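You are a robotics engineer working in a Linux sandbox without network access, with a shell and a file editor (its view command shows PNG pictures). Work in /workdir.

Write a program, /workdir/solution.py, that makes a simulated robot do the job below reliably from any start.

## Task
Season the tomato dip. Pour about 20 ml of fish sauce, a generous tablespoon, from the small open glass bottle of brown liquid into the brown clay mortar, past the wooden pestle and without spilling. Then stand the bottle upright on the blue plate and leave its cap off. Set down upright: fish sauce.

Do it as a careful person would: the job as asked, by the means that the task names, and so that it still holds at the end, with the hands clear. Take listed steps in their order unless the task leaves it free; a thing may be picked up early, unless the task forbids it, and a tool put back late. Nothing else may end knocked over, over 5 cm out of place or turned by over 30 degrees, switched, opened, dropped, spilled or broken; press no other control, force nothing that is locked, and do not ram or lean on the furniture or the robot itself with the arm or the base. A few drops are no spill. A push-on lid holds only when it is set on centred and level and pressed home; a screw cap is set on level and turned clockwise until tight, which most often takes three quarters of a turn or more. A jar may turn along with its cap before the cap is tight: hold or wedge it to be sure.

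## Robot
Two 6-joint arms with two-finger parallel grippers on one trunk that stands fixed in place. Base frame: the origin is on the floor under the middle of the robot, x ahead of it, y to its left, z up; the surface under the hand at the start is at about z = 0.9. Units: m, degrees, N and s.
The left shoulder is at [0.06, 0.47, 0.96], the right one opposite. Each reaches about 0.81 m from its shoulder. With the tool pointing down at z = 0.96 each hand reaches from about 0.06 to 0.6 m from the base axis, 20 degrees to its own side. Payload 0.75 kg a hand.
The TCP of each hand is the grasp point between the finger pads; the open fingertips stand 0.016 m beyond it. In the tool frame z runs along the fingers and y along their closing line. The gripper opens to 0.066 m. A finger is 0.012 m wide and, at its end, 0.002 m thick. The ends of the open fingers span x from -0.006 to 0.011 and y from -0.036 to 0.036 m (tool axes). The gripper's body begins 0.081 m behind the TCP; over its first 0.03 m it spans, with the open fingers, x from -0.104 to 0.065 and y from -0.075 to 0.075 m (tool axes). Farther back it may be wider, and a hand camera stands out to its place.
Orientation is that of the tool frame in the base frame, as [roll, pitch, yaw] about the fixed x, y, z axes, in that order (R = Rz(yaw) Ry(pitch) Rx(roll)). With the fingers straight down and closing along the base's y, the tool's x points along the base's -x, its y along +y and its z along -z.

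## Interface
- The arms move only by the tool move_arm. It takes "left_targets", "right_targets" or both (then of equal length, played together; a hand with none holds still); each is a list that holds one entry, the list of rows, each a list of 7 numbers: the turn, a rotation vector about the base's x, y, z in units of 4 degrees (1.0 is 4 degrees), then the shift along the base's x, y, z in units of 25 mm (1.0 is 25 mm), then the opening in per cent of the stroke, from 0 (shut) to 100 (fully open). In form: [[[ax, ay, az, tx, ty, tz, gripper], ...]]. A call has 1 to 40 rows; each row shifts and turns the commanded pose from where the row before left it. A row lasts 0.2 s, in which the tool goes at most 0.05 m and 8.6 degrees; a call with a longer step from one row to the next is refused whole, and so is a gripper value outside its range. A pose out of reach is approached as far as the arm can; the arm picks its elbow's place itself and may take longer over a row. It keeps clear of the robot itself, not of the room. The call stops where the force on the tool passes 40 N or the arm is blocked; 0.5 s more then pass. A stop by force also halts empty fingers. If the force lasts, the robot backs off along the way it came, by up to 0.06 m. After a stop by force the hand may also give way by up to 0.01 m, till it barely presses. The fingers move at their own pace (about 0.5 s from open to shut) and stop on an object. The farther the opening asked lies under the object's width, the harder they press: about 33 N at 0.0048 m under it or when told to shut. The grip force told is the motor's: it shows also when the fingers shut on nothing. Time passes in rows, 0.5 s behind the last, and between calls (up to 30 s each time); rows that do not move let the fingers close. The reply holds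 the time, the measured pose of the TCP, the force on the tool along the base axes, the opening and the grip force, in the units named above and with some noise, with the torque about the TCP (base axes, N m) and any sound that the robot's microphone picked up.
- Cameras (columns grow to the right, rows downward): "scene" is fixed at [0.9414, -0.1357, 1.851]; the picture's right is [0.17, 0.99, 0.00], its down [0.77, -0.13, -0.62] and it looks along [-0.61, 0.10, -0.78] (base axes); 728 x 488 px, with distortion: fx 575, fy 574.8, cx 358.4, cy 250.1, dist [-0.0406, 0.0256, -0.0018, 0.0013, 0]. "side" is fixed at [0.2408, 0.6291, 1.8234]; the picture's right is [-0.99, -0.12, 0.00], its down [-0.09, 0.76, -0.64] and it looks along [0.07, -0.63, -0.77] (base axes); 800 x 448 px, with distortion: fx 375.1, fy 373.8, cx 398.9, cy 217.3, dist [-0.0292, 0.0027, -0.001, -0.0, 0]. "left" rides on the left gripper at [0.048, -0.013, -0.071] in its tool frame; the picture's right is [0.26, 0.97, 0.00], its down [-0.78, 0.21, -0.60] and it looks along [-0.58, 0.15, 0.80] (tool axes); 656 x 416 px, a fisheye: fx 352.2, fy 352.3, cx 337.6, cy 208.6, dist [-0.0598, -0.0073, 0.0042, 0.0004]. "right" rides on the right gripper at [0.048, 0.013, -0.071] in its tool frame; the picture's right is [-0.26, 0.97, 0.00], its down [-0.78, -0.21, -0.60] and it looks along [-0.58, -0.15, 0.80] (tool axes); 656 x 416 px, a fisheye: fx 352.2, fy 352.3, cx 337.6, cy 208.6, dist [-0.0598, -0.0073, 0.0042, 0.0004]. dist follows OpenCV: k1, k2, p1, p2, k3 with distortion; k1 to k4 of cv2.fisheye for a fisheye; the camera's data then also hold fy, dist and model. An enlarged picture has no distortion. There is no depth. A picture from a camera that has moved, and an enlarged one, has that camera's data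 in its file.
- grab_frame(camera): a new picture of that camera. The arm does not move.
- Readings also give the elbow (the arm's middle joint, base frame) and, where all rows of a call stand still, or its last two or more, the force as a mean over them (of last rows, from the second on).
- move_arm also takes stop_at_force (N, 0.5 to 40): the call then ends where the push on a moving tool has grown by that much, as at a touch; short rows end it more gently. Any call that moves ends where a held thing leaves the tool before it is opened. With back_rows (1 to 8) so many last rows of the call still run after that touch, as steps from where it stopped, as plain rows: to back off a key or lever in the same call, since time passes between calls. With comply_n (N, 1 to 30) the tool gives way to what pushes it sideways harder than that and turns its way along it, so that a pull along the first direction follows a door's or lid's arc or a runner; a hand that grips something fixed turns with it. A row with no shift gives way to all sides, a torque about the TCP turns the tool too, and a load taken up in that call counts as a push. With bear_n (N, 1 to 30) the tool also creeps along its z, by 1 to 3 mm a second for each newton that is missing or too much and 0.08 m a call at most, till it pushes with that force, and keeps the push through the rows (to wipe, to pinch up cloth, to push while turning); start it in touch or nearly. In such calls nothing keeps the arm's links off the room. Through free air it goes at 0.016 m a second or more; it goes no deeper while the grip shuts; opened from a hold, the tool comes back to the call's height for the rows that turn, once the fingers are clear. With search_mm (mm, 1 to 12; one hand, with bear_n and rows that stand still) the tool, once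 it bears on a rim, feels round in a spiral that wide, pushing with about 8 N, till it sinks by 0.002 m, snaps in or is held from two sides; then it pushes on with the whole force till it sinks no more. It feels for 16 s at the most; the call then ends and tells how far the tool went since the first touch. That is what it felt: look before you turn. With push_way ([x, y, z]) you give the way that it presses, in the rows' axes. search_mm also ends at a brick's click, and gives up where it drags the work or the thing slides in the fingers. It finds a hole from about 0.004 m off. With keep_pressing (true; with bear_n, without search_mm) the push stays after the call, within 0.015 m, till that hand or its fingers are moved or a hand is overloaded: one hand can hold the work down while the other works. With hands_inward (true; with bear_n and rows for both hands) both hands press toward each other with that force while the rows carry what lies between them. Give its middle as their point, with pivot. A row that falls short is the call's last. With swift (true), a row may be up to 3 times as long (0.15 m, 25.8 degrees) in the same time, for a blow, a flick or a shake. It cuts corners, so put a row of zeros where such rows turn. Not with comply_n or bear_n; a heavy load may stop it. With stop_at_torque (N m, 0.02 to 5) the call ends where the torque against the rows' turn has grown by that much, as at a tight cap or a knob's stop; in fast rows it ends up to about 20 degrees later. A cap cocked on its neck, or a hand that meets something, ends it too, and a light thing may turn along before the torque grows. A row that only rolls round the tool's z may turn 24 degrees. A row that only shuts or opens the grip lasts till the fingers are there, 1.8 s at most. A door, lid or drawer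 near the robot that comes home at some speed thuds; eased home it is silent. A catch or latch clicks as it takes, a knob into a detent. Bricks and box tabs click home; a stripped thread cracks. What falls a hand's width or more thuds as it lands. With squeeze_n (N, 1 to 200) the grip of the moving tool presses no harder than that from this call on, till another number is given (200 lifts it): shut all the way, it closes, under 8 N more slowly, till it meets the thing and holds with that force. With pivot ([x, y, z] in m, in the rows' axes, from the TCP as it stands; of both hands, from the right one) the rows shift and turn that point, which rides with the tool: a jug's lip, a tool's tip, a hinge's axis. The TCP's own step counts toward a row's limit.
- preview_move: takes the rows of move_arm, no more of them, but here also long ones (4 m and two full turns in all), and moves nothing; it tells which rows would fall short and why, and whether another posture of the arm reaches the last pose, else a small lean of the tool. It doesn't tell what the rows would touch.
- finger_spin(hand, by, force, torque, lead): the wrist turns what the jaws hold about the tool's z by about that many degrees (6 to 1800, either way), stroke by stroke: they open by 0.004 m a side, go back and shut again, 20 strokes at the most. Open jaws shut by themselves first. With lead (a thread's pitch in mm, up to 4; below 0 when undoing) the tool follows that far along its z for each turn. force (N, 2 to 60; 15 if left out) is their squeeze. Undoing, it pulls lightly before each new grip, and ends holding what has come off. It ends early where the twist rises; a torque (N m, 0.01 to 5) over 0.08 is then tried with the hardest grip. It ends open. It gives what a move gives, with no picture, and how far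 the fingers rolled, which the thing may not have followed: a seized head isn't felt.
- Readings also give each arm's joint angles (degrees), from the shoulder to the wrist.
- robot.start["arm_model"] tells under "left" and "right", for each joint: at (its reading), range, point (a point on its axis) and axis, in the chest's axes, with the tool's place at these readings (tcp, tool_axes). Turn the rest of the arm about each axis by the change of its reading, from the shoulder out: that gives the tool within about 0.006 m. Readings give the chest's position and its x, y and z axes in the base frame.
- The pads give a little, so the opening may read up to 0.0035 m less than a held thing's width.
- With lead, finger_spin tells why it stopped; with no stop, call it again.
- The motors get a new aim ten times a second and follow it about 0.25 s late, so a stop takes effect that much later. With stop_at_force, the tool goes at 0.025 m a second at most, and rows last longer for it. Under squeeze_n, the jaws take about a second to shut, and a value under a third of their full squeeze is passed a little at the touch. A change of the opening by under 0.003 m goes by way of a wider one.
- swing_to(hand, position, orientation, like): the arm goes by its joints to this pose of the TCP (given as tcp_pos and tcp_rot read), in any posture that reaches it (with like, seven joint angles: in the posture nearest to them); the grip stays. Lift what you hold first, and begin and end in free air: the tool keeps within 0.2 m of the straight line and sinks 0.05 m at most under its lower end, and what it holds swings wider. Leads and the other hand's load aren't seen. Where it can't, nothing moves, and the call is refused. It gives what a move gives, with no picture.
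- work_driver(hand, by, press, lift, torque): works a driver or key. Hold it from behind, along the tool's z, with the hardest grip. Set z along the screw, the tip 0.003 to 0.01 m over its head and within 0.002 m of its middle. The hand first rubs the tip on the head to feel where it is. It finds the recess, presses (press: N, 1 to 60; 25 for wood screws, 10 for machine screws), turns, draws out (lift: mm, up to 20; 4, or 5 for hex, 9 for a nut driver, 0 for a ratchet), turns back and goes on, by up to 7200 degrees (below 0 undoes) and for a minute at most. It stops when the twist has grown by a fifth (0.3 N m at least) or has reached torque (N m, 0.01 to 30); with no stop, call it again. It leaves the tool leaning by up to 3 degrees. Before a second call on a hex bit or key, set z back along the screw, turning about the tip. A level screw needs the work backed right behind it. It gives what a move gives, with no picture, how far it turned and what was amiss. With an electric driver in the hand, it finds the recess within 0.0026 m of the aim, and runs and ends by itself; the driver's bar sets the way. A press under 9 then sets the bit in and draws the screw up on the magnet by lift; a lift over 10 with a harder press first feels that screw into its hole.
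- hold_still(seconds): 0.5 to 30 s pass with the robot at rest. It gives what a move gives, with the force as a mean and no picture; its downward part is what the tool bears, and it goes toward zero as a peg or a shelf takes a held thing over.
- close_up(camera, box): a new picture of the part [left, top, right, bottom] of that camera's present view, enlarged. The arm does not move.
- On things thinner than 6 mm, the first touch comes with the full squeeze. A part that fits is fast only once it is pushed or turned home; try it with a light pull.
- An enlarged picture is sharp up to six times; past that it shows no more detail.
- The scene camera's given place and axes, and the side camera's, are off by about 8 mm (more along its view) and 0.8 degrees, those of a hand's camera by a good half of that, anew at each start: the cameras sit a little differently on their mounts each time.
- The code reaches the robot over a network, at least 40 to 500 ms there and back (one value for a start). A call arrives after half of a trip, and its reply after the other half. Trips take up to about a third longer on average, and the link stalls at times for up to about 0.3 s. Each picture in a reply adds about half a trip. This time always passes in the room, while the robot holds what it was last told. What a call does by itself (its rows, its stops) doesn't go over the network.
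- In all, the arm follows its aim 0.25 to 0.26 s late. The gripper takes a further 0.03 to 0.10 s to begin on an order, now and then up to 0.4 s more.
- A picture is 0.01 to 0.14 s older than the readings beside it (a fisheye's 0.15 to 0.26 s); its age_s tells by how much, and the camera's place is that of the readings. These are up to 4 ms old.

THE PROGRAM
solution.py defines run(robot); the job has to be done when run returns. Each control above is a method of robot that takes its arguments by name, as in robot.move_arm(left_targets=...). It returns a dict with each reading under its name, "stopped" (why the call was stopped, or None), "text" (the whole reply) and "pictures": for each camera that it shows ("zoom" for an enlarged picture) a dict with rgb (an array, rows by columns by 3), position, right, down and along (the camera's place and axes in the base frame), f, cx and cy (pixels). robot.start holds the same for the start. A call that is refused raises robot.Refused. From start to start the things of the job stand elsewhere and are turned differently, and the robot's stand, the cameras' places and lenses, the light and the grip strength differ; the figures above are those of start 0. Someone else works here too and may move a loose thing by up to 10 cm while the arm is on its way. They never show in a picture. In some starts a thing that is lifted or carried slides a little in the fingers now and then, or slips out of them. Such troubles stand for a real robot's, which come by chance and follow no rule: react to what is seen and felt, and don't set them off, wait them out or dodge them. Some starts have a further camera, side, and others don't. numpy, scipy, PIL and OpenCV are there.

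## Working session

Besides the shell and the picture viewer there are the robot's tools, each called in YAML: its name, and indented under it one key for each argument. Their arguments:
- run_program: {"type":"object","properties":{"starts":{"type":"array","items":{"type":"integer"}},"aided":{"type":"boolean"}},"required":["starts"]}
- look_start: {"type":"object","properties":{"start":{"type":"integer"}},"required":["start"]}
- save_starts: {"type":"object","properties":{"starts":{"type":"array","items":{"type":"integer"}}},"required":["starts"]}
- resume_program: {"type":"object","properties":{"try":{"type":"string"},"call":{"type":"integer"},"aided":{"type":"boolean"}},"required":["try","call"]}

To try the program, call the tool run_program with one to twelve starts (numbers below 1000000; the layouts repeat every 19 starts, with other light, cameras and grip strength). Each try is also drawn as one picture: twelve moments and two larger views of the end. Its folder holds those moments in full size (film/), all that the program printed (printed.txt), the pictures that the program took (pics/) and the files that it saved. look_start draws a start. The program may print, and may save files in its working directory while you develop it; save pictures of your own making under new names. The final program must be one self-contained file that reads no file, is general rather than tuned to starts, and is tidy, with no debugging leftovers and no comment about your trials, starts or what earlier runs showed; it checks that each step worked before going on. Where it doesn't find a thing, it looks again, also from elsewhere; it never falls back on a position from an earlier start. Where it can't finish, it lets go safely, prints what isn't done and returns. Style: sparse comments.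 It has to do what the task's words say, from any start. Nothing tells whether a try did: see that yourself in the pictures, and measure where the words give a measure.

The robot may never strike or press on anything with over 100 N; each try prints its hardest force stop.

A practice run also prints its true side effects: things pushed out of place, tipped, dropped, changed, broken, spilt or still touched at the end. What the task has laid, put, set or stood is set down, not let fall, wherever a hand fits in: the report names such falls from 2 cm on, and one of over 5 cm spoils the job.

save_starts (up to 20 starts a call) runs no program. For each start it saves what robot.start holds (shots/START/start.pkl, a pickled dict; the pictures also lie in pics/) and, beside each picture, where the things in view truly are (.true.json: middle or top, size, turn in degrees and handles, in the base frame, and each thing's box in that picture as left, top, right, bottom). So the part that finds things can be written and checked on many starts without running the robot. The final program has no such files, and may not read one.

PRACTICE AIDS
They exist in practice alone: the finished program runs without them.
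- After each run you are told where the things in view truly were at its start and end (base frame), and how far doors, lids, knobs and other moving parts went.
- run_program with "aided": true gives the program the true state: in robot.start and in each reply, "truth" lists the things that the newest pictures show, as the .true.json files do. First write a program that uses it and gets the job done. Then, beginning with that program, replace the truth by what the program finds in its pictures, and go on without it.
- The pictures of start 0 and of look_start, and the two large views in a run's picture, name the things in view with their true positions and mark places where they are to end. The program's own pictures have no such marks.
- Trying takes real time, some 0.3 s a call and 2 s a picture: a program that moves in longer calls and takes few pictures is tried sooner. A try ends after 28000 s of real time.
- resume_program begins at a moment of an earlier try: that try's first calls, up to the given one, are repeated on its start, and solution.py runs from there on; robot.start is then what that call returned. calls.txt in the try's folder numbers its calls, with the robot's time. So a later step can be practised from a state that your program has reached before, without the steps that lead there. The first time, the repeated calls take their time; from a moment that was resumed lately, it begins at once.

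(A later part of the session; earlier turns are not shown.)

```bash
cd /workdir && ls && cat build.sh && wc -l src/* && cat src/a_head.py src/d_job.py
```

```text
__pycache__
build.sh
dev
old
pics
runs
shots
solution.py
src
start0
cd /workdir; cat src/a_head.py src/b_vision.py src/c_arm.py src/d_job.py src/z_run.py > solution.py
for f in "$@"; do cat dev/$f.py >> solution.py; done; python3 -m py_compile solution.py && wc -l solution.py
   67 src/a_head.py
  275 src/b_vision.py
  179 src/c_arm.py
  412 src/d_job.py
  155 src/z_run.py
 1088 total
"""Pour about 20 ml of fish sauce into the mortar, then stand the bottle on the blue plate."""
import itertools

import cv2
import numpy as np
from scipy.spatial.distance import cdist
from scipy.spatial.transform import Rotation as Rot

UP = np.array([0.0, 0.0, 1.0])
COUNTER = 0.9
WORK_MIDDLE, WORK_SPAN = np.array([0.47, 0.0, COUNTER]), (0.24, 0.5, 0)

# The things' shapes, in m from their foot.
BODY_R, BORE_R, RING_R = 0.026, 0.024, 0.0138
BANDS = ((0.0292, 0.034), (0.090, 0.095))
LABEL_TOP, RING_Z, MOUTH_Z, LIP_R = 0.097, 0.155, 0.173, 0.01
PLATE_R, PLATE_FLAT_R, PLATE_RIM, PLATE_FLOOR = 0.134, 0.065, 0.023, 0.009
MORTAR_R, MORTAR_H, MORTAR_FOOT_R = 0.106, 0.162, 0.062
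PESTLE_R, PESTLE_LEAN, PESTLE_LENGTH = 0.025, 28, 0.3

GRIP_Z, GRIP_PITCH, STANDOFF = 0.069, 18, 0.13
AIM_R, AIM_TURNS, POUR_HEIGHTS = 0.052, (80, -65), (0.06, 0.075, 0.09, 0.105)
DOSE_ML, SHORT_ML = 20.0, 2.2
ML_PER_M, FLOW_PER_STREAM_MM2, SLOW_FLOW = 2030.0, 0.0085, 0.7
# The sauce reaches the lip at this tilt, less one degree for so many ml in the bottle.
LAST_DROP_TILT, ML_PER_DEGREE = 96.0, 12.0


class Failed(Exception):
    pass


def unit(v):
    return v / (np.linalg.norm(v) + 1e-12)


def turn(axis, degrees):
    return Rot.from_rotvec(np.radians(degrees) * unit(np.asarray(axis, float))).as_matrix()


def angle_between(a, b):
    return np.degrees(np.arctan2(np.linalg.norm(np.cross(a, b)), a @ b))


def turn_onto(a, b):
    return turn(np.cross(a, b), angle_between(a, b))


def heading(azimuth):
    return np.array([np.cos(np.radians(azimuth)), np.sin(np.radians(azimuth)), 0.0])


def side_grip(azimuth):
    """Tool axes for a grip from the side, the hand camera below and looking up the bottle."""
    return turn(UP, azimuth) @ turn([0, 1, 0], 90 + GRIP_PITCH)


def box_grid(centre, span, step):
    axes = [np.arange(-round(s / step), round(s / step) + 1) * step for s in span]
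    return centre + np.stack(np.meshgrid(*axes, indexing='ij'), -1).reshape(-1, 3)


def pestle_axis(mortar, azimuth, n):
    way = heading(azimuth) * np.sin(np.radians(PESTLE_LEAN)) + UP * np.cos(np.radians(PESTLE_LEAN))
    return mortar + 0.025 * UP - 0.005 * heading(azimuth) + np.linspace(0.02, PESTLE_LENGTH - 0.01, n)[:, None] * way


def bottle_balls(foot, axis):
    return np.array([[*(foot + z * axis), r] for z, r in (
        (0.024, 0.03), (0.05, 0.029), (0.08, 0.029), (0.105, 0.026), (0.135, 0.018), (0.163, 0.015))])


def gap_between(a, b):
    return (cdist(a[:, :3], b[:, :3]) - a[:, 3:] - b[:, 3]).min()


def overall(margins):
    """One mark for a set of margins, led by the smallest; below zero none will do."""
    margins = np.array(margins)
    return -np.log(np.exp(-3 * margins).mean()) / 3 if margins.min() > 0 else -np.inf


class Job:
    def __init__(self, robot):
        self.robot = robot
        self.arms = [Arm(robot, 'left'), Arm(robot, 'right')]
        self.eyes = {arm: Camera(robot, arm.hand, arm) for arm in self.arms}
        self.fixed = [Camera(robot, name) for name in ('scene', 'side') if name in robot.start['pictures']]
        self.counter = COUNTER
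        self.bottle = self.mortar = self.plate = self.pestle = None
        self.pestle_votes = 0
        self.arm = self.held = self.taken_from = None
        self.full = self.last_tilt = None
        self.poured, self.blind_pours, self.dosed = 0.0, 0, False

    def other(self, arm):
        return self.arms[arm is self.arms[0]]

    # Finding things

    @staticmethod
    def spot_bottle(camera, near, span):
        if max(span) > 0.07:
            near, span = search_bottle(camera.frame(), near, span)[0], (0.015, 0.015, 0)
        pic = camera.zoom(near + 0.09 * UP, 0.1 + max(span))
        foot, _, fits = fit_bottle(pic, *search_bottle(pic, near, span, step=0.002), 1.0, (0.01, 0.01, 0.0003))
        return foot, max(fits[2], fits.mean()) * (fits[2] > 0.3)

    @staticmethod
    def spot_mortar(camera, near, span):
        return find_mortar(camera.frame(), near, span)

    @staticmethod
    def spot_plate(camera, near, span):
        return find_plate(camera.frame(), near, span)

    def locate(self, name, near=WORK_MIDDLE, span=WORK_SPAN):
        """Where the bottle, mortar or plate stands: from the fixed cameras, else from a free hand's."""
        spot, near = getattr(self, 'spot_' + name), np.array([*near[:2], self.counter])
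        sightings = []
        for camera in itertools.chain(self.fixed, self.other_views(near)):
            sightings.append(spot(camera, near, span))
            place, seen = max(sightings, key=lambda s: s[1])
            if seen > (0.6 if len(sightings) < len(self.fixed) else 0.35):
                setattr(self, name, place)
                if camera.arm:
                    self.go_home(camera.arm)
                return
        raise Failed(f'the {name} was not found')

    def locate_again(self, name):
        self.locate(name, getattr(self, name), (0.15, 0.15, 0))

    def has_moved(self, name):
        """Look again with the hand in the way: only a clear shift replaces what is known."""
        before = getattr(self, name)
        self.locate_again(name)
        if np.linalg.norm(getattr(self, name) - before) > 0.022:
            return True
        setattr(self, name, before)
        return False

    def other_views(self, place):
        for arm in sorted(self.arms, key=lambda a: np.linalg.norm(a.shoulder - place)):
            if not self.load(arm):
                self.go_home(arm)
                for _ in self.viewpoints(arm, place + 0.08 * UP, (0.42, 0.5), self.obstacles(arm), 2):
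                    yield self.eyes[arm]
                self.go_home(arm)

    def locate_pestle(self):
        azimuths = np.arange(0, 360, 5)
        for pic in (camera.frame() for camera in self.fixed):
            self.pestle_votes += pestle_scores(pic, find_mortar(pic, self.mortar, (0.06, 0.06, 0))[0], azimuths)
        self.pestle = azimuths[self.pestle_votes.argmax()]

    def survey(self):
        self.locate('mortar')
        self.locate_pestle()
        self.locate('plate')
        self.locate('bottle')

    def align_cameras(self):
        """Shift the fixed cameras so that they see the standing bottle where the hand finds it."""
        self.counter, blind = self.bottle[2], []
        for camera in self.fixed:
            foot, seen = self.spot_bottle(camera, self.bottle, (0.06, 0.06, 0))
            if seen > 0.35:
                camera.place = camera.place + self.bottle - foot
            else:
                blind.append(camera)
        self.fixed.sort(key=lambda camera: camera in blind)

    def sight(self, arm, foot, axis, span):
        """The bottle's foot and axis from the arm's own camera, or None."""
        eye = self.eyes[arm]
        for reach, step in ((0.016, 0.002), (span, 0.004)):
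            pic = eye.frame() if reach > 0.05 else eye.zoom(foot + 0.095 * axis, 0.062 + reach)
            near, leaning = search_bottle(pic, foot, (reach, reach, min(reach, 0.04)), axis, (-6, -3, 0, 3, 6), step)
            near, leaning, fits = fit_bottle(pic, near, leaning, 6.0)
            if fits[0] + fits[1] > 0.4 and fits[2] > 0.3:
                return near, leaning
        return None

    # Planning

    def load(self, arm):
        return [bottle_balls(*self.held)] if arm is self.arm and self.held else []

    def obstacles(self, arm):
        """The other arm, and the bottle where it stands."""
        other, stands = self.other(arm), self.bottle is not None and not self.held
        return [other.balls(other.q, self.load(other))] + [bottle_balls(self.bottle, UP) for _ in range(stands)]

    def pestle_balls(self):
        return np.column_stack([pestle_axis(self.mortar, self.pestle, 12), [PESTLE_R] * 12])

    def clearance(self, balls, others=()):
        X, r = balls[:, :3], balls[:, 3]
        floor, gaps = self.counter, [gap_between(balls, other) for other in others]
        if self.plate is not None:
            floor = floor + PLATE_RIM * (np.linalg.norm((X - self.plate)[:, :2], axis=1) < PLATE_R + 0.5 * r)
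        if self.pestle is not None:
            d = X - self.mortar
            beside = np.hypot(d[:, 0], d[:, 1]) - np.interp(d[:, 2], (0, 0.11), (MORTAR_FOOT_R, MORTAR_R))
            gaps += [(np.hypot(beside.clip(0), (d[:, 2] - MORTAR_H).clip(0)) - r).min(),
                     gap_between(balls, self.pestle_balls())]
        return min((X[:, 2] - floor - r).min() + 0.01, *gaps)

    def rate(self, arm, poses, load=(), margins=()):
        margins = list(margins)
        for p, R in poses:
            q = arm.ik(p, R)
            if q is None or arm.freedom(q) < 0 or q[3] * q[4] * arm.shoulder[1] < 0:
                return -np.inf
            margins += [arm.freedom(q), (self.clearance(arm.balls(q, load)) - 0.005) / 0.025]
        return overall(margins)

    def in_hand(self):
        """The bottle's foot and axis in tool axes, as it is or will be held."""
        return self.held or (-GRIP_Z * side_grip(0)[2], side_grip(0)[2])

    def upright(self, azimuth):
        R = side_grip(azimuth)
        return turn_onto(R @ self.in_hand()[1], UP) @ R

    def plan_stand(self, arm, foot, give=0.0):
        """Mark, foot and hand azimuth for the bottle standing here, or up to give nearer to the arm."""
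        plans, nearer = [], unit((arm.shoulder - foot) * [1, 1, 0])
        for azimuth, short in itertools.product(range(-90, 91, 5), np.arange(0, give + 0.001, 0.01)):
            R = self.upright(azimuth)
            p = foot + short * nearer - R @ self.in_hand()[0]
            mark = self.rate(arm, [(p, R), (p + 0.04 * UP, R), (p - STANDOFF * R[:, 2], R)])
            plans.append((mark - 15 * short, foot + short * nearer, azimuth))
        return max(plans, key=lambda plan: plan[0])

    def pour_poses(self, bearing, azimuth, way, height, swivel=0):
        """From upright beside the mortar to tipped over it; from the third on, only the wrist rolls."""
        foot, axis = self.in_hand()
        rolled = [self.upright(azimuth) @ turn(UP, way * roll) for roll in (34, 68, 96, 90)]
        forward = unit(rolled[-1] @ axis * [1, 1, 0])
        mouth = self.mortar + AIM_R * heading(bearing) - 0.005 * forward + (MORTAR_H + height) * UP
        p = mouth - rolled[-1] @ (foot + MOUTH_Z * axis)
        beside = -0.07 * forward - 0.03 * heading(azimuth) - 0.04 * UP
        return list(zip(p + np.outer((1, 0.4, 0, 0), beside), [self.upright(azimuth + swivel)] + rolled))

    def plan_pour(self, arm):
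        """The stream is to land on the bare wall beside the pestle, not on the pieces heaped behind its foot."""
        plans, load = [], [bottle_balls(*self.in_hand())]
        for plan in itertools.product(self.pestle + np.array(AIM_TURNS), range(-70, 71, 10), (1, -1), POUR_HEIGHTS):
            poses = self.pour_poses(*plan)
            detour = 3 * np.linalg.norm((poses[0][0] - self.bottle)[:2]) + 40 * (plan[3] - POUR_HEIGHTS[0])
            plans.append((self.rate(arm, poses, load) - detour, plan))
        mark, plan = max(plans, key=lambda plan: plan[0])
        # Upright, the bottle is turned toward the free hand, which reads its level.
        for swivel in -np.sign(arm.shoulder[1]) * np.arange(50, -1, -10):
            if self.rate(arm, self.pour_poses(*plan, swivel)[:1], load) > 0.6:
                break
        return mark, (*plan, swivel)

    def plan_plate(self, arm):
        return self.plan_stand(arm, self.plate + PLATE_FLOOR * UP, PLATE_FLAT_R - BODY_R - 0.009)

    def plan_aside(self):
        """Foot and hand azimuth on the counter, as near as can be to where the bottle was taken from."""
        spots = box_grid(self.taken_from, (0.08, 0.08, 0), 0.02)
        spots = spots[np.linalg.norm(spots - self.taken_from, axis=1).argsort()]
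        for arms in (self.arms if self.dosed else [self.arm], [self.arm]):
            for foot in spots:
                clear = (np.linalg.norm((foot - self.plate)[:2]) > PLATE_R + BODY_R + 0.01
                         and np.linalg.norm((foot - self.mortar)[:2]) > MORTAR_R + BODY_R + 0.01)
                if clear and all(self.plan_stand(arm, foot)[0] > 0 for arm in arms):
                    return self.plan_stand(self.arm, foot)[1:]
        raise Failed('no free place for the bottle')

    def choose_arm(self):
        """The arm for what is left to do. One that pours but can't reach the plate hands on by way of the counter."""
        options = []
        for arm, branch in itertools.product(self.arms, (1, -1)):
            arm.work_branch = branch
            to_bottle, to_plate = self.plan_stand(arm, self.bottle)[0], self.plan_plate(arm)[0]
            marks = [to_plate, to_plate] if self.dosed else [self.plan_pour(arm)[0], max(to_plate, -1)]
            options.append((np.minimum([to_bottle, *marks], 1.2) @ [1, 2, 1], arm, branch))
        mark, arm, arm.work_branch = max(options, key=lambda option: option[0])
        if mark == -np.inf:
            raise Failed('no arm reaches both the bottle and its goal')
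        return arm

    # Moving

    def swing(self, arm, q, others):
        """Go by the joints if the way is clear."""
        gaps = [self.clearance(arm.balls(step), others) for step in np.linspace(arm.q, q, 25)]
        if min(gaps) < min(0.04, gaps[0] - 0.002, gaps[-1] - 0.002):
            return False
        try:
            arm.swing(q)
        except self.robot.Refused:
            return False
        return True

    def travel(self, arm, p, R):
        """Go straight if the way is clear, else over the top."""
        self.go_home(self.other(arm))
        others, top = self.obstacles(arm), max(arm.p[2], p[2])
        overs = [[(np.r_[arm.p[:2], z], arm.R), (np.r_[p[:2], z], R)] for z in top + np.arange(0, 0.26, 0.05)]
        for via in [[], overs[0][:1]] + overs:
            path = arm.line(via + [(p, R)])
            if path is not None:
                gaps = [self.clearance(arm.balls(q, self.load(arm)), others) for q in [arm.q] + path]
                if min(gaps) > min(0.02, gaps[0] - 0.004, gaps[-1] - 0.004):
                    arm.follow(path)
                    return arm.go(p, R)
        raise Failed('no clear way for the hand')

    def viewpoints(self, arm, target, distances, others, count):
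        """Swing the arm's camera to one place after another from where it looks down on the target."""
        views, used = [], []
        for bearing, slope, distance in itertools.product(range(0, 360, 15), (1.3, 1.12), distances):
            eye = target + distance * unit(heading(bearing) + slope * UP)
            line = np.column_stack([np.linspace(eye, target, 8)[:-2], [0] * 6])
            in_sight = gap_between(line, others[0][:len(arm.HAND)]) / 0.04
            for roll, branch in itertools.product(range(0, 360, 20), (1, -1)):
                q = arm.ik(*self.eyes[arm].tool_pose(eye, target, roll), branch)
                if q is not None and arm.freedom(q) > 0:
                    room = (self.clearance(arm.balls(q), others) - 0.03) / 0.03
                    views.append((overall([arm.freedom(q), room, in_sight]) * slope ** 6, bearing, q))
        for mark, bearing, q in sorted(views, key=lambda view: -view[0]):
            if len(used) < count and mark > 0 and all(abs(bearing - b) > 20 for b in used) and self.swing(arm, q, others):
                used.append(bearing)
                yield

    def go_home(self, arm):
        for _ in range(6):
            if arm.at_home() or self.swing(arm, arm.home, self.obstacles(arm)):
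                return
            arm.move((arm.p + 0.04 * UP - 0.02 * arm.R[:, 2], arm.R))

    def back_off(self, arm, distance):
        if distance:
            arm.move((arm.p - distance * arm.R[:, 2], arm.R), step=0.012)

    # Taking and putting

    def standoff(self, arm):
        mark, _, azimuth = self.plan_stand(arm, self.bottle)
        if mark == -np.inf:
            raise Failed('the bottle is out of reach')
        R = side_grip(azimuth)
        return self.bottle + GRIP_Z * UP - STANDOFF * R[:, 2], R

    def get_ready(self, arm):
        p, R = self.standoff(arm)
        for height in np.arange(0.13, 0.35, 0.04):
            q = arm.ik(p + height * UP, R)
            if q is not None and self.swing(arm, q, self.obstacles(arm)):
                return
        raise Failed('no clear way to the bottle')

    def close_in(self, arm):
        """Bring the open fingers round the bottle, guided by the hand camera. False if it isn't where it was."""
        p, R = self.standoff(arm)
        self.travel(arm, p, R)
        for gap, slack in ((STANDOFF, 0.02), (0.06, 0.02), (0.028, 0.012), (0, 0.008)):
            if gap < STANDOFF:
                arm.go(self.bottle + GRIP_Z * UP - gap * R[:, 2], R, 0.002, step=0.012)
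            seen = self.sight(arm, self.bottle, UP, 0.12)
            if seen is None or angle_between(seen[1], UP) > 12:
                self.back_off(arm, STANDOFF - gap)
                self.locate_again('bottle')
                return False
            error = turn_onto(seen[1], UP) if gap > 0.05 else np.eye(3)
            arm.retrim(error)
            before, self.bottle = self.bottle, arm.p + error @ (seen[0] - arm.p)
            if np.linalg.norm((self.bottle - before)[:2]) > slack:
                self.back_off(arm, STANDOFF - gap)
                self.align_cameras()
                self.locate_again('mortar')
                return False
        return True

    def measure_hold(self):
        """Find how the bottle sits in the fingers, by their opening and the hand camera. True if it sits well."""
        arm, (foot, axis) = self.arm, self.in_hand()
        if arm.width < 0.012:
            self.bottle, self.held = np.r_[(arm.p + arm.R @ foot)[:2], self.counter], None
            return False
        if arm.width < 0.04:
            foot = foot - (foot @ axis + np.interp(arm.width, (0.02, 0.04), (0.14, 0.11))) * axis
        seen = self.sight(arm, arm.p + arm.R @ foot, arm.R @ axis, 0.04)
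        foot, axis = self.held = ((seen[0] - arm.p) @ arm.R, seen[1] @ arm.R) if seen else (foot, axis)
        height, outward = -foot @ axis, (foot - (foot @ axis) * axis)[2]
        return abs(height - GRIP_Z) < 0.01 and -0.03 < outward < 0.007 and angle_between(axis, side_grip(0)[2]) < 12

    def check_hold(self):
        sits_well = self.measure_hold()
        if not self.held:
            raise Failed('the bottle slipped out')
        return sits_well

    def pick(self, arm):
        self.arm = arm
        self.get_ready(arm)
        self.locate_again('bottle')
        for _ in range(6):
            if self.close_in(arm):
                self.align_cameras()
                self.taken_from = self.bottle
                arm.grip(0)
                self.held = self.in_hand()
                arm.move((arm.p + 0.035 * UP, arm.R), step=0.008)
                if self.measure_hold():
                    return
                if self.held:
                    self.lower(np.r_[arm.p[:2], self.counter - arm.R[2] @ self.held[0]], arm.R)
                self.release()
                self.locate_again('bottle')
        raise Failed('the bottle could not be picked up')

    def lower(self, p, R):
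        """Go down till the hand no longer follows because the bottle stands, as it should with the TCP at p."""
        arm, start, stalls = self.arm, self.arm.p[2], 0
        while arm.p[2] > p[2] - 0.025:
            height = arm.p[2]
            arm.move((np.r_[p[:2], height - 0.004], R), step=0.003)
            stalls = stalls + 1 if height - arm.p[2] < 0.0018 else 0
            # Joint friction stalls the hand too, above all before it has begun to sink.
            expected = arm.p[2] < min(start - 0.012, p[2] + 0.01)
            if stalls >= (3 if expected else 10) or stalls and arm.push > 20:
                return arm.move((arm.p + 0.0007 * stalls * UP, R))
        raise Failed('the bottle met no support')

    def release(self):
        arm = self.arm
        if self.held:
            self.bottle = arm.p + arm.R @ self.held[0]
        arm.grip(100)
        self.held = None
        self.back_off(arm, STANDOFF)

    def hover(self, foot, azimuth):
        R = self.upright(azimuth)
        self.travel(self.arm, foot + 0.035 * UP - R @ self.held[0], R)
        self.check_hold()

    def set_down(self, foot, azimuth):
        R = self.upright(azimuth)
        p = foot - R @ self.held[0]
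        self.arm.go(p + 0.03 * UP, R, step=0.006)
        self.lower(p, R)
        self.release()

    def stand_on_plate(self):
        for _ in range(4):
            self.locate_again('plate')
            mark, foot, azimuth = self.plan_plate(self.arm)
            if mark == -np.inf:
                raise Failed(f'the {self.arm.hand} arm does not reach the plate')
            self.hover(foot, azimuth)
            if not self.has_moved('plate'):
                return self.set_down(foot, azimuth)
        raise Failed('the plate keeps moving')

    def withdraw(self):
        """Stand what is held on the counter, and take both hands home."""
        if self.held:
            self.measure_hold()
        if self.held:
            self.level_off()
            self.has_moved('mortar')
            self.has_moved('plate')
            place = self.plan_aside()
            self.hover(*place)
            self.set_down(*place)
        for arm in self.arms:
            if arm.opening < 100:
                arm.grip(100)
            self.go_home(arm)
```

```bash
cd /workdir && cat src/b_vision.py
```

```text
def sample(img, uv, outside=0.0):
    flat = np.nan_to_num(uv, nan=-9).clip(-9, 9999).astype(np.float32).reshape(-1, 2)
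    pad = -len(flat) % 1024
    grid = np.pad(flat, ((0, pad), (0, 0))).reshape(-1, 1024, 2)
    out = cv2.remap(img, grid, None, cv2.INTER_LINEAR, borderValue=(outside,) * 4)
    return out.reshape(-1, *img.shape[2:])[:len(flat)].reshape(uv.shape[:-1] + img.shape[2:])


def project(pic, X):
    d = np.asarray(X) - pic['position']
    x, y, z = d @ pic['right'], d @ pic['down'], d @ pic['along']
    k = pic.get('dist')
    if pic.get('model') == 'fisheye':
        r = np.hypot(x, y) + 1e-9
        t = np.minimum(np.arctan2(r, z), 1.5)
        t2 = t * t
        s = t * (1 + t2 * (k[0] + t2 * (k[1] + t2 * (k[2] + t2 * k[3])))) / r
        a, b = x * s, y * s
    else:
        z = np.maximum(z, 1e-3)
        a, b = x / z, y / z
        if k is not None:
            r2 = np.minimum(a * a + b * b, 3)
            g = 1 + r2 * (k[0] + r2 * (k[1] + r2 * k[4]))
            a, b = (a * g + 2 * k[2] * a * b + k[3] * (r2 + 2 * a * a),
                    b * g + k[2] * (r2 + 2 * b * b) + 2 * k[3] * a * b)
    return np.stack([pic['cx'] + pic['f'] * a, pic['cy'] + pic.get('fy', pic['f']) * b], -1)


def white_of(pic):
    px = pic['rgb'][::4, ::4].reshape(-1, 3).astype(float)
    top, low = px.max(1), px.min(1)
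    grey = px[(top < 250) & (low > 90) & (top - low < 0.25 * top)]
    if len(grey) < 50:
        return np.ones(3)
    return np.median(grey / grey.mean(1, keepdims=True), 0)


def colours(pic, blur=0.7):
    rgb = pic['rgb'].astype(np.float32) / np.float32(pic['white'])
    return cv2.split(cv2.GaussianBlur(rgb, (0, 0), blur))


def tealness(pic):
    if 'teal' not in pic:
        r, g, b = colours(pic)
        t = (g - r - 1.5 * np.maximum(b - g - 0.6 * (g - r), 0) - 1.2 * np.maximum(g - b, 0)) / (g + 25)
        pic['teal'] = np.clip(t / 0.35, 0, 1).astype(np.float32)
    return pic['teal']


def facing(foot, axis, eye):
    """Unit vectors across the bottle, toward the eye and sideways, and the half angle in view."""
    d = eye - foot
    d = d - (d * axis).sum(-1, keepdims=True) * axis
    n = np.linalg.norm(d, axis=-1, keepdims=True) + 1e-9
    return d / n, np.cross(axis, d / n), np.arccos(np.minimum(BODY_R / n, 0.9))


def bottle_scores(pic, teal, feet, axis, gap):
    """How well the two label bands and the neck ring show for bottles with their feet here."""
    out = []
    for F in np.array_split(feet, len(feet) // 5000 + 1):
        u, v, half = (a[:, None] for a in facing(F, axis, pic['position']))

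        def at(angle, r, z):
            return sample(teal, project(pic, F[:, None] + r * (np.cos(angle) * u + np.sin(angle) * v) + z * axis))

        arc = half * np.linspace(-0.75, 0.75, 7)[:, None]
        parts = []
        for lo, hi in BANDS:
            z = (lo + hi) / 2
            parts.append(at(arc, BODY_R, z) - np.maximum(at(arc, BODY_R, z + gap), at(arc, BODY_R, z - gap)))
        arc = np.linspace(0, 2 * np.pi, 10, endpoint=False)[:, None]
        parts.append(at(arc, RING_R - 0.0012, RING_Z) - np.maximum(
            at(arc, RING_R + 0.005, RING_Z - 0.005 * np.cos(arc) * np.sign(pic['position'] @ axis - F[0] @ axis - RING_Z)),
            at(arc[:1], 0, RING_Z)))
        out.append(np.stack([np.sqrt(np.maximum(p, 0)).mean(1) for p in parts], 1))
    return np.sqrt(np.concatenate(out) + 0.01).sum(1)


def search_bottle(pic, centre, span, axis=UP, leans=(0,), step=0.003):
    """Foot and axis of the likeliest bottle near this place."""
    px_per_m = pic['f'] / np.linalg.norm(centre + 0.1 * axis - pic['position'])
    teal = cv2.GaussianBlur(tealness(pic), (0, 0), max(0.4, 0.5 * step * px_per_m))
    feet, gap = box_grid(centre, span, step), np.clip(8 / px_per_m, 0.005, 0.008)
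    band = feet[bottle_scores(pic, teal, feet, axis, gap).argmax()] + BANDS[1][0] * axis
    u, v, _ = facing(centre, axis, pic['position'])
    found = []
    for a, b in itertools.product(leans, leans):
        leaning = turn(u, a) @ turn(v, b) @ axis
        feet = box_grid(band - BANDS[1][0] * leaning, np.minimum(span, 2 * step), step / 1.5)
        scores = bottle_scores(pic, teal, feet, leaning, gap)
        found.append((scores.max(), feet[scores.argmax()], leaning))
    return max(found, key=lambda f: f[0])[1:]


def teal_edges(foot, axis, eye):
    """Points on the outlines of bands and ring, with their tangents, inward steps and part."""
    u, v, half = facing(foot, axis, eye)
    rows = []
    for part, (lo, hi) in enumerate(BANDS):
        for a in half * np.linspace(-0.85, 0.85, 15):
            out, along = np.cos(a) * u + np.sin(a) * v, np.cos(a) * v - np.sin(a) * u
            rows += [(BODY_R * out + lo * axis, along, axis, part), (BODY_R * out + hi * axis, along, -axis, part)]
        for a in (-half[0], half[0]):
            out = np.cos(a) * u + np.sin(a) * v
            rows += [(BODY_R * out + z * axis, axis, -out, part) for z in np.linspace(lo, hi, 5)[1:4]]
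    above = np.sign((eye - foot) @ axis - RING_Z)
    for a in np.linspace(0, 2 * np.pi, 28, endpoint=False):
        out, along = np.cos(a) * u + np.sin(a) * v, np.cos(a) * v - np.sin(a) * u
        z = RING_Z - 0.0007 * above * np.clip(3 * np.cos(a), -1, 1)
        rows.append((RING_R * out + z * axis, along, -out, 2))
    return (np.array(c) for c in zip(*rows))


def fit_bottle(pic, foot, axis=UP, tilt_sd=4.0, foot_sd=(0.03, 0.03, 0.03)):
    """Refine a bottle's pose on the teal edges. Returns foot, axis and the share of each part that fits."""
    teal, foot0, axis0 = tealness(pic), foot, axis
    for reach in (0.005, 0.004, 0.003, 0.002, 0.0015, 0.001, 0.001, 0.001):
        P, tangent, inward, part = teal_edges(foot, axis, pic['position'])
        X = foot + P
        uv = project(pic, X)
        scale = pic['f'] / np.linalg.norm(X - pic['position'], axis=1)
        n = (project(pic, X + 1e-4 * tangent) - uv)[:, ::-1] * [1, -1]
        n *= np.sign((n * (project(pic, X + 1e-4 * inward) - uv)).sum(1, keepdims=True))
        n /= np.linalg.norm(n, axis=1, keepdims=True) + 1e-12
        span, gap = np.maximum(reach * scale, 2.0), np.clip(0.0006 * scale, 1.0, 3.0)
        s = np.linspace(-1, 1, 41)
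        line = uv[:, None] + (span[:, None] * s)[..., None] * n[:, None]
        step = (gap[:, None] * n)[:, None]
        rise = np.nan_to_num(sample(teal, line + step, np.nan) - sample(teal, line - step, np.nan))
        best = (rise * (1 - 0.4 * s * s)).argmax(1)
        strength = rise[np.arange(len(X)), best]
        peak = np.maximum(rise - 0.7 * strength[:, None], 0) * (np.abs(s - s[best, None]) * span[:, None] < 2 * gap[:, None])
        off = span * (peak * s).sum(1) / (peak.sum(1) + 1e-9)
        e1, e2, _ = facing(foot, axis, pic['position'])
        moves = [np.broadcast_to(e, P.shape) for e in np.eye(3)] + [np.cross(e, P) for e in (e1, e2)]
        J = np.stack([((project(pic, X + 1e-5 * m) - uv) * n).sum(1) / 1e-5 for m in moves], 1)
        lean = np.cross(axis, axis0)
        prior = np.array([*(foot0 - foot), lean @ e1, lean @ e2])
        hold = 1 / np.array([*foot_sd, np.radians(tilt_sd), np.radians(tilt_sd)]) ** 2
        sd, x = np.maximum(0.0003 * scale, 0.6), np.zeros(5)
        for _ in range(4):
            w = np.clip(strength / 0.3, 0, 1) ** 2 / (1 + ((off - J @ x) / (0.4 * span)) ** 2) / sd ** 2
            x = np.linalg.solve(J.T @ (w[:, None] * J) + np.diag(hold), J.T @ (w * off) + hold * prior)
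        foot, axis = foot + x[:3], Rot.from_rotvec(x[3] * e1 + x[4] * e2).apply(axis)
    good = (strength > 0.15) & (np.abs(off - J @ x) < np.maximum(0.0006 * scale, 1.0))
    return foot, axis, np.array([good[part == k].mean() for k in range(3)])


def sauce_level(pic, foot, axis):
    """Height of the sauce along the bottle's axis and how sharp its edge is, seen on the far wall through the shoulder."""
    r, g, _ = colours(pic, 1.0)
    red = (r - g) / (r + g + 10)
    u, v, _ = facing(foot, axis, pic['position'])
    a = np.radians(np.linspace(-32, 32, 33))
    wall = BORE_R * (np.outer(np.sin(a), v) - np.outer(np.cos(a), u))
    edges, k = [(0.0, 0.0)], 12
    for slope in np.radians(np.arange(-10, 11, 2)):
        levels = np.arange(0.088, 0.03, -0.0001)
        z = levels[:, None] - wall @ UP / (axis @ UP) + slope * (wall @ v)
        X = foot + wall + z[..., None] * axis
        ray = pic['position'] - X
        climb = (ray @ axis) / np.linalg.norm(np.cross(ray, axis), axis=-1)
        over_label = z + climb * (BORE_R + BODY_R) * np.cos(a) > LABEL_TOP + 0.0015
        strip = np.where(over_label, sample(red, project(pic, X), np.nan), np.nan)
        seen = np.isfinite(strip).sum(1) >= 8
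        if seen.sum() > 150:
            strip, levels = strip[seen], levels[seen]
            wet = np.nanmean(np.clip((strip - np.nanmedian(strip[:100]) - 0.008) / 0.016, 0, 1), 1)
            mean = np.convolve(wet, np.ones(k) / k, 'valid')
            rise = mean[k:] - mean[:-k]
            edges.append((levels[rise.argmax() + k], rise.max()))
    return max(edges, key=lambda edge: edge[1])


def view_shifted(first, second):
    a, b = (cv2.cvtColor(cv2.GaussianBlur(pic['rgb'], (0, 0), 1.5), cv2.COLOR_RGB2GRAY) for pic in (first, second))
    b = cv2.convertScaleAbs(b, alpha=a.mean() / b.mean())
    corners = cv2.goodFeaturesToTrack(a, 200, 0.01, 12)
    if corners is None:
        return False
    found = cv2.calcOpticalFlowPyrLK(a, b, corners, None, winSize=(31, 31))[0]
    return np.median(np.linalg.norm(found - corners, axis=2)) > 1.1


def stream_area(first, second, lip):
    """Area in mm² that differs below the lip between two pictures from one pose: the falling sauce."""
    a, b = (cv2.GaussianBlur(pic['rgb'].astype(np.float32), (0, 0), 1.5) for pic in (first, second))
    gain = np.median((a / (b + 1))[::4, ::4].reshape(-1, 3), 0)
    a, b = (np.minimum(img, 235 * np.minimum(gain, 1)) for img in (a, b * gain))
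    near = np.ones((5, 5), np.uint8)
    change = np.maximum.reduce([a - cv2.dilate(b, near), cv2.erode(b, near) - a,
                                b - cv2.dilate(a, near), cv2.erode(a, near) - b]).max(2)
    fall = project(second, box_grid(lip - 0.036 * UP, (0.014, 0.014, 0.028), 0.014)).astype(np.int32)
    below = cv2.fillConvexPoly(np.zeros(change.shape, np.uint8), cv2.convexHull(fall), 1) > 0
    px_per_mm = second['f'] / np.linalg.norm(lip - second['position']) / 1000
    return (change[below] > 12).sum() / px_per_mm ** 2


def find_round(pic, mask, shade, arcs, centre, span):
    """Place on the counter where an outline of arcs (radius, height, angles from the eye) fits best.

    The mask finds the thing, the edges of shade refine it. Returns the place and the share of the outline seen.
    """
    def steps(img, feet, gap):
        u, v, _ = (a[:, None] for a in facing(feet, UP, pic['position']))
        edges = []
        for r, z, angles in arcs:
            a = np.radians(angles)[:, None]
            out, mid = np.cos(a) * u + np.sin(a) * v, feet[:, None] + z * UP
            edges.append(sample(img, project(pic, mid + (r - gap) * out), np.nan)
                         - sample(img, project(pic, mid + (r + gap) * out), np.nan))
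        return np.nan_to_num(np.hstack(edges))

    for gap, step in ((0.014, 0.008), (0.008, 0.003)):
        feet = box_grid(centre, span, step)
        centre, span = feet[np.maximum(steps(mask, feet, gap), 0).mean(1).argmax()], (0.015, 0.015, 0)
    seen = steps(mask, centre[None], 0.012)[0].clip(0, 1)
    feet = box_grid(centre, (0.012, 0.012, 0), 0.001)
    return feet[(np.abs(steps(shade, feet, 0.003)) @ seen).argmax()], seen.mean()


def find_plate(pic, centre, span):
    r, g, b = colours(pic)
    blue = b - np.maximum(g, r)
    mask = np.clip((blue / (b + 30) - 0.07) / 0.12, 0, 1)
    return find_round(pic, mask, blue, [(PLATE_R, PLATE_RIM, np.arange(0, 360, 6))], centre, span)


def find_mortar(pic, centre, span):
    r, g, b = colours(pic)
    mask = np.clip(((r - g - 1.1 * np.maximum(g - b, 0)) / (r + 20) - 0.02) / 0.07, 0, 1)
    arcs = [(MORTAR_R, MORTAR_H - 0.006, np.arange(70, 291, 5)), (MORTAR_FOOT_R, 0.004, np.arange(-60, 61, 12))]
    return find_round(pic, mask, g, arcs, centre, span)


def pestle_scores(pic, mortar, azimuths):
    """Length of lone wooden shaft that shows along each way the pestle may lean."""
    r, g, b = colours(pic)
    eye, rim = pic['position'], mortar + MORTAR_H * UP
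    clay = np.percentile(sample(g, project(pic, box_grid(rim, (0.06, 0.06, 0), 0.005))), 25)
    wood = np.clip(np.minimum.reduce([(g - b) / (r + 20) / 0.07 - 1, (r - g) / (r + 20) / 0.06 - 1.5,
                                      g / (clay + 5) / 0.4 - 3.2, g / (r + 1) / 0.05 - 10]), 0, 1)
    scores = []
    for az in azimuths:
        X = pestle_axis(mortar, az, 28)
        across = np.cross(X[-1] - X[0], unit(eye - X[0]))
        on, beside = (np.mean([sample(wood, project(pic, X + s * unit(across))) for s in offsets], 0)
                      for offsets in ((-0.012, 0, 0.012), (-0.038, 0.038)))
        through = X + (eye - X) * ((rim[2] - X[:, 2]) / (eye[2] - X[:, 2]))[:, None]
        shows = (X[:, 2] > rim[2]) | (np.linalg.norm(through - rim, axis=1) < MORTAR_R - 0.015)
        scores.append(((on - 0.7 * beside - 0.3) * shows).mean() * (np.linalg.norm(across) + 0.04))
    return np.array(scores)


def mount_error(pic, p, R):
    """Where the hand camera sits against its given place, in tool axes, from the outline of the open fingers."""
    grey = np.log(cv2.GaussianBlur(pic['rgb'].astype(np.float32).mean(2), (0, 0), 0.7) + 15)
    back, rows = np.linspace(0.003, 0.04, 10), []
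    for s in (-1, 1):
        rows += [((-0.001 - 0.34 * b, s * (0.033 + 0.09 * b), 0.016 - b), (-1, 0, 0)) for b in back]
        rows += [((0.009 + 0.32 * b, s * (0.033 + 0.09 * b), 0.016 - b), (1, 0, 0)) for b in back[:3]]
        rows += [((x, s * 0.033, 0.016), (0, 0, 2)) for x in np.linspace(0.001, 0.007, 5)]
    edge, outward = (np.array(c) for c in zip(*rows))
    best = np.zeros(3)
    for span, step, gap in ((0.014, 0.001, 0.0015), (0.0015, 0.00025, 0.0005)):
        shifts = box_grid(best, [span] * 3, step)
        beside, on = (sample(grey, project(pic, p + (edge + s * outward - shifts[:, None]) @ R.T)) for s in (gap, -gap))
        contrast = np.clip(beside - on, 0, 1).mean(1)
        best = shifts[contrast.argmax()]
    return best if contrast.max() > 0.25 else np.zeros(3)
```

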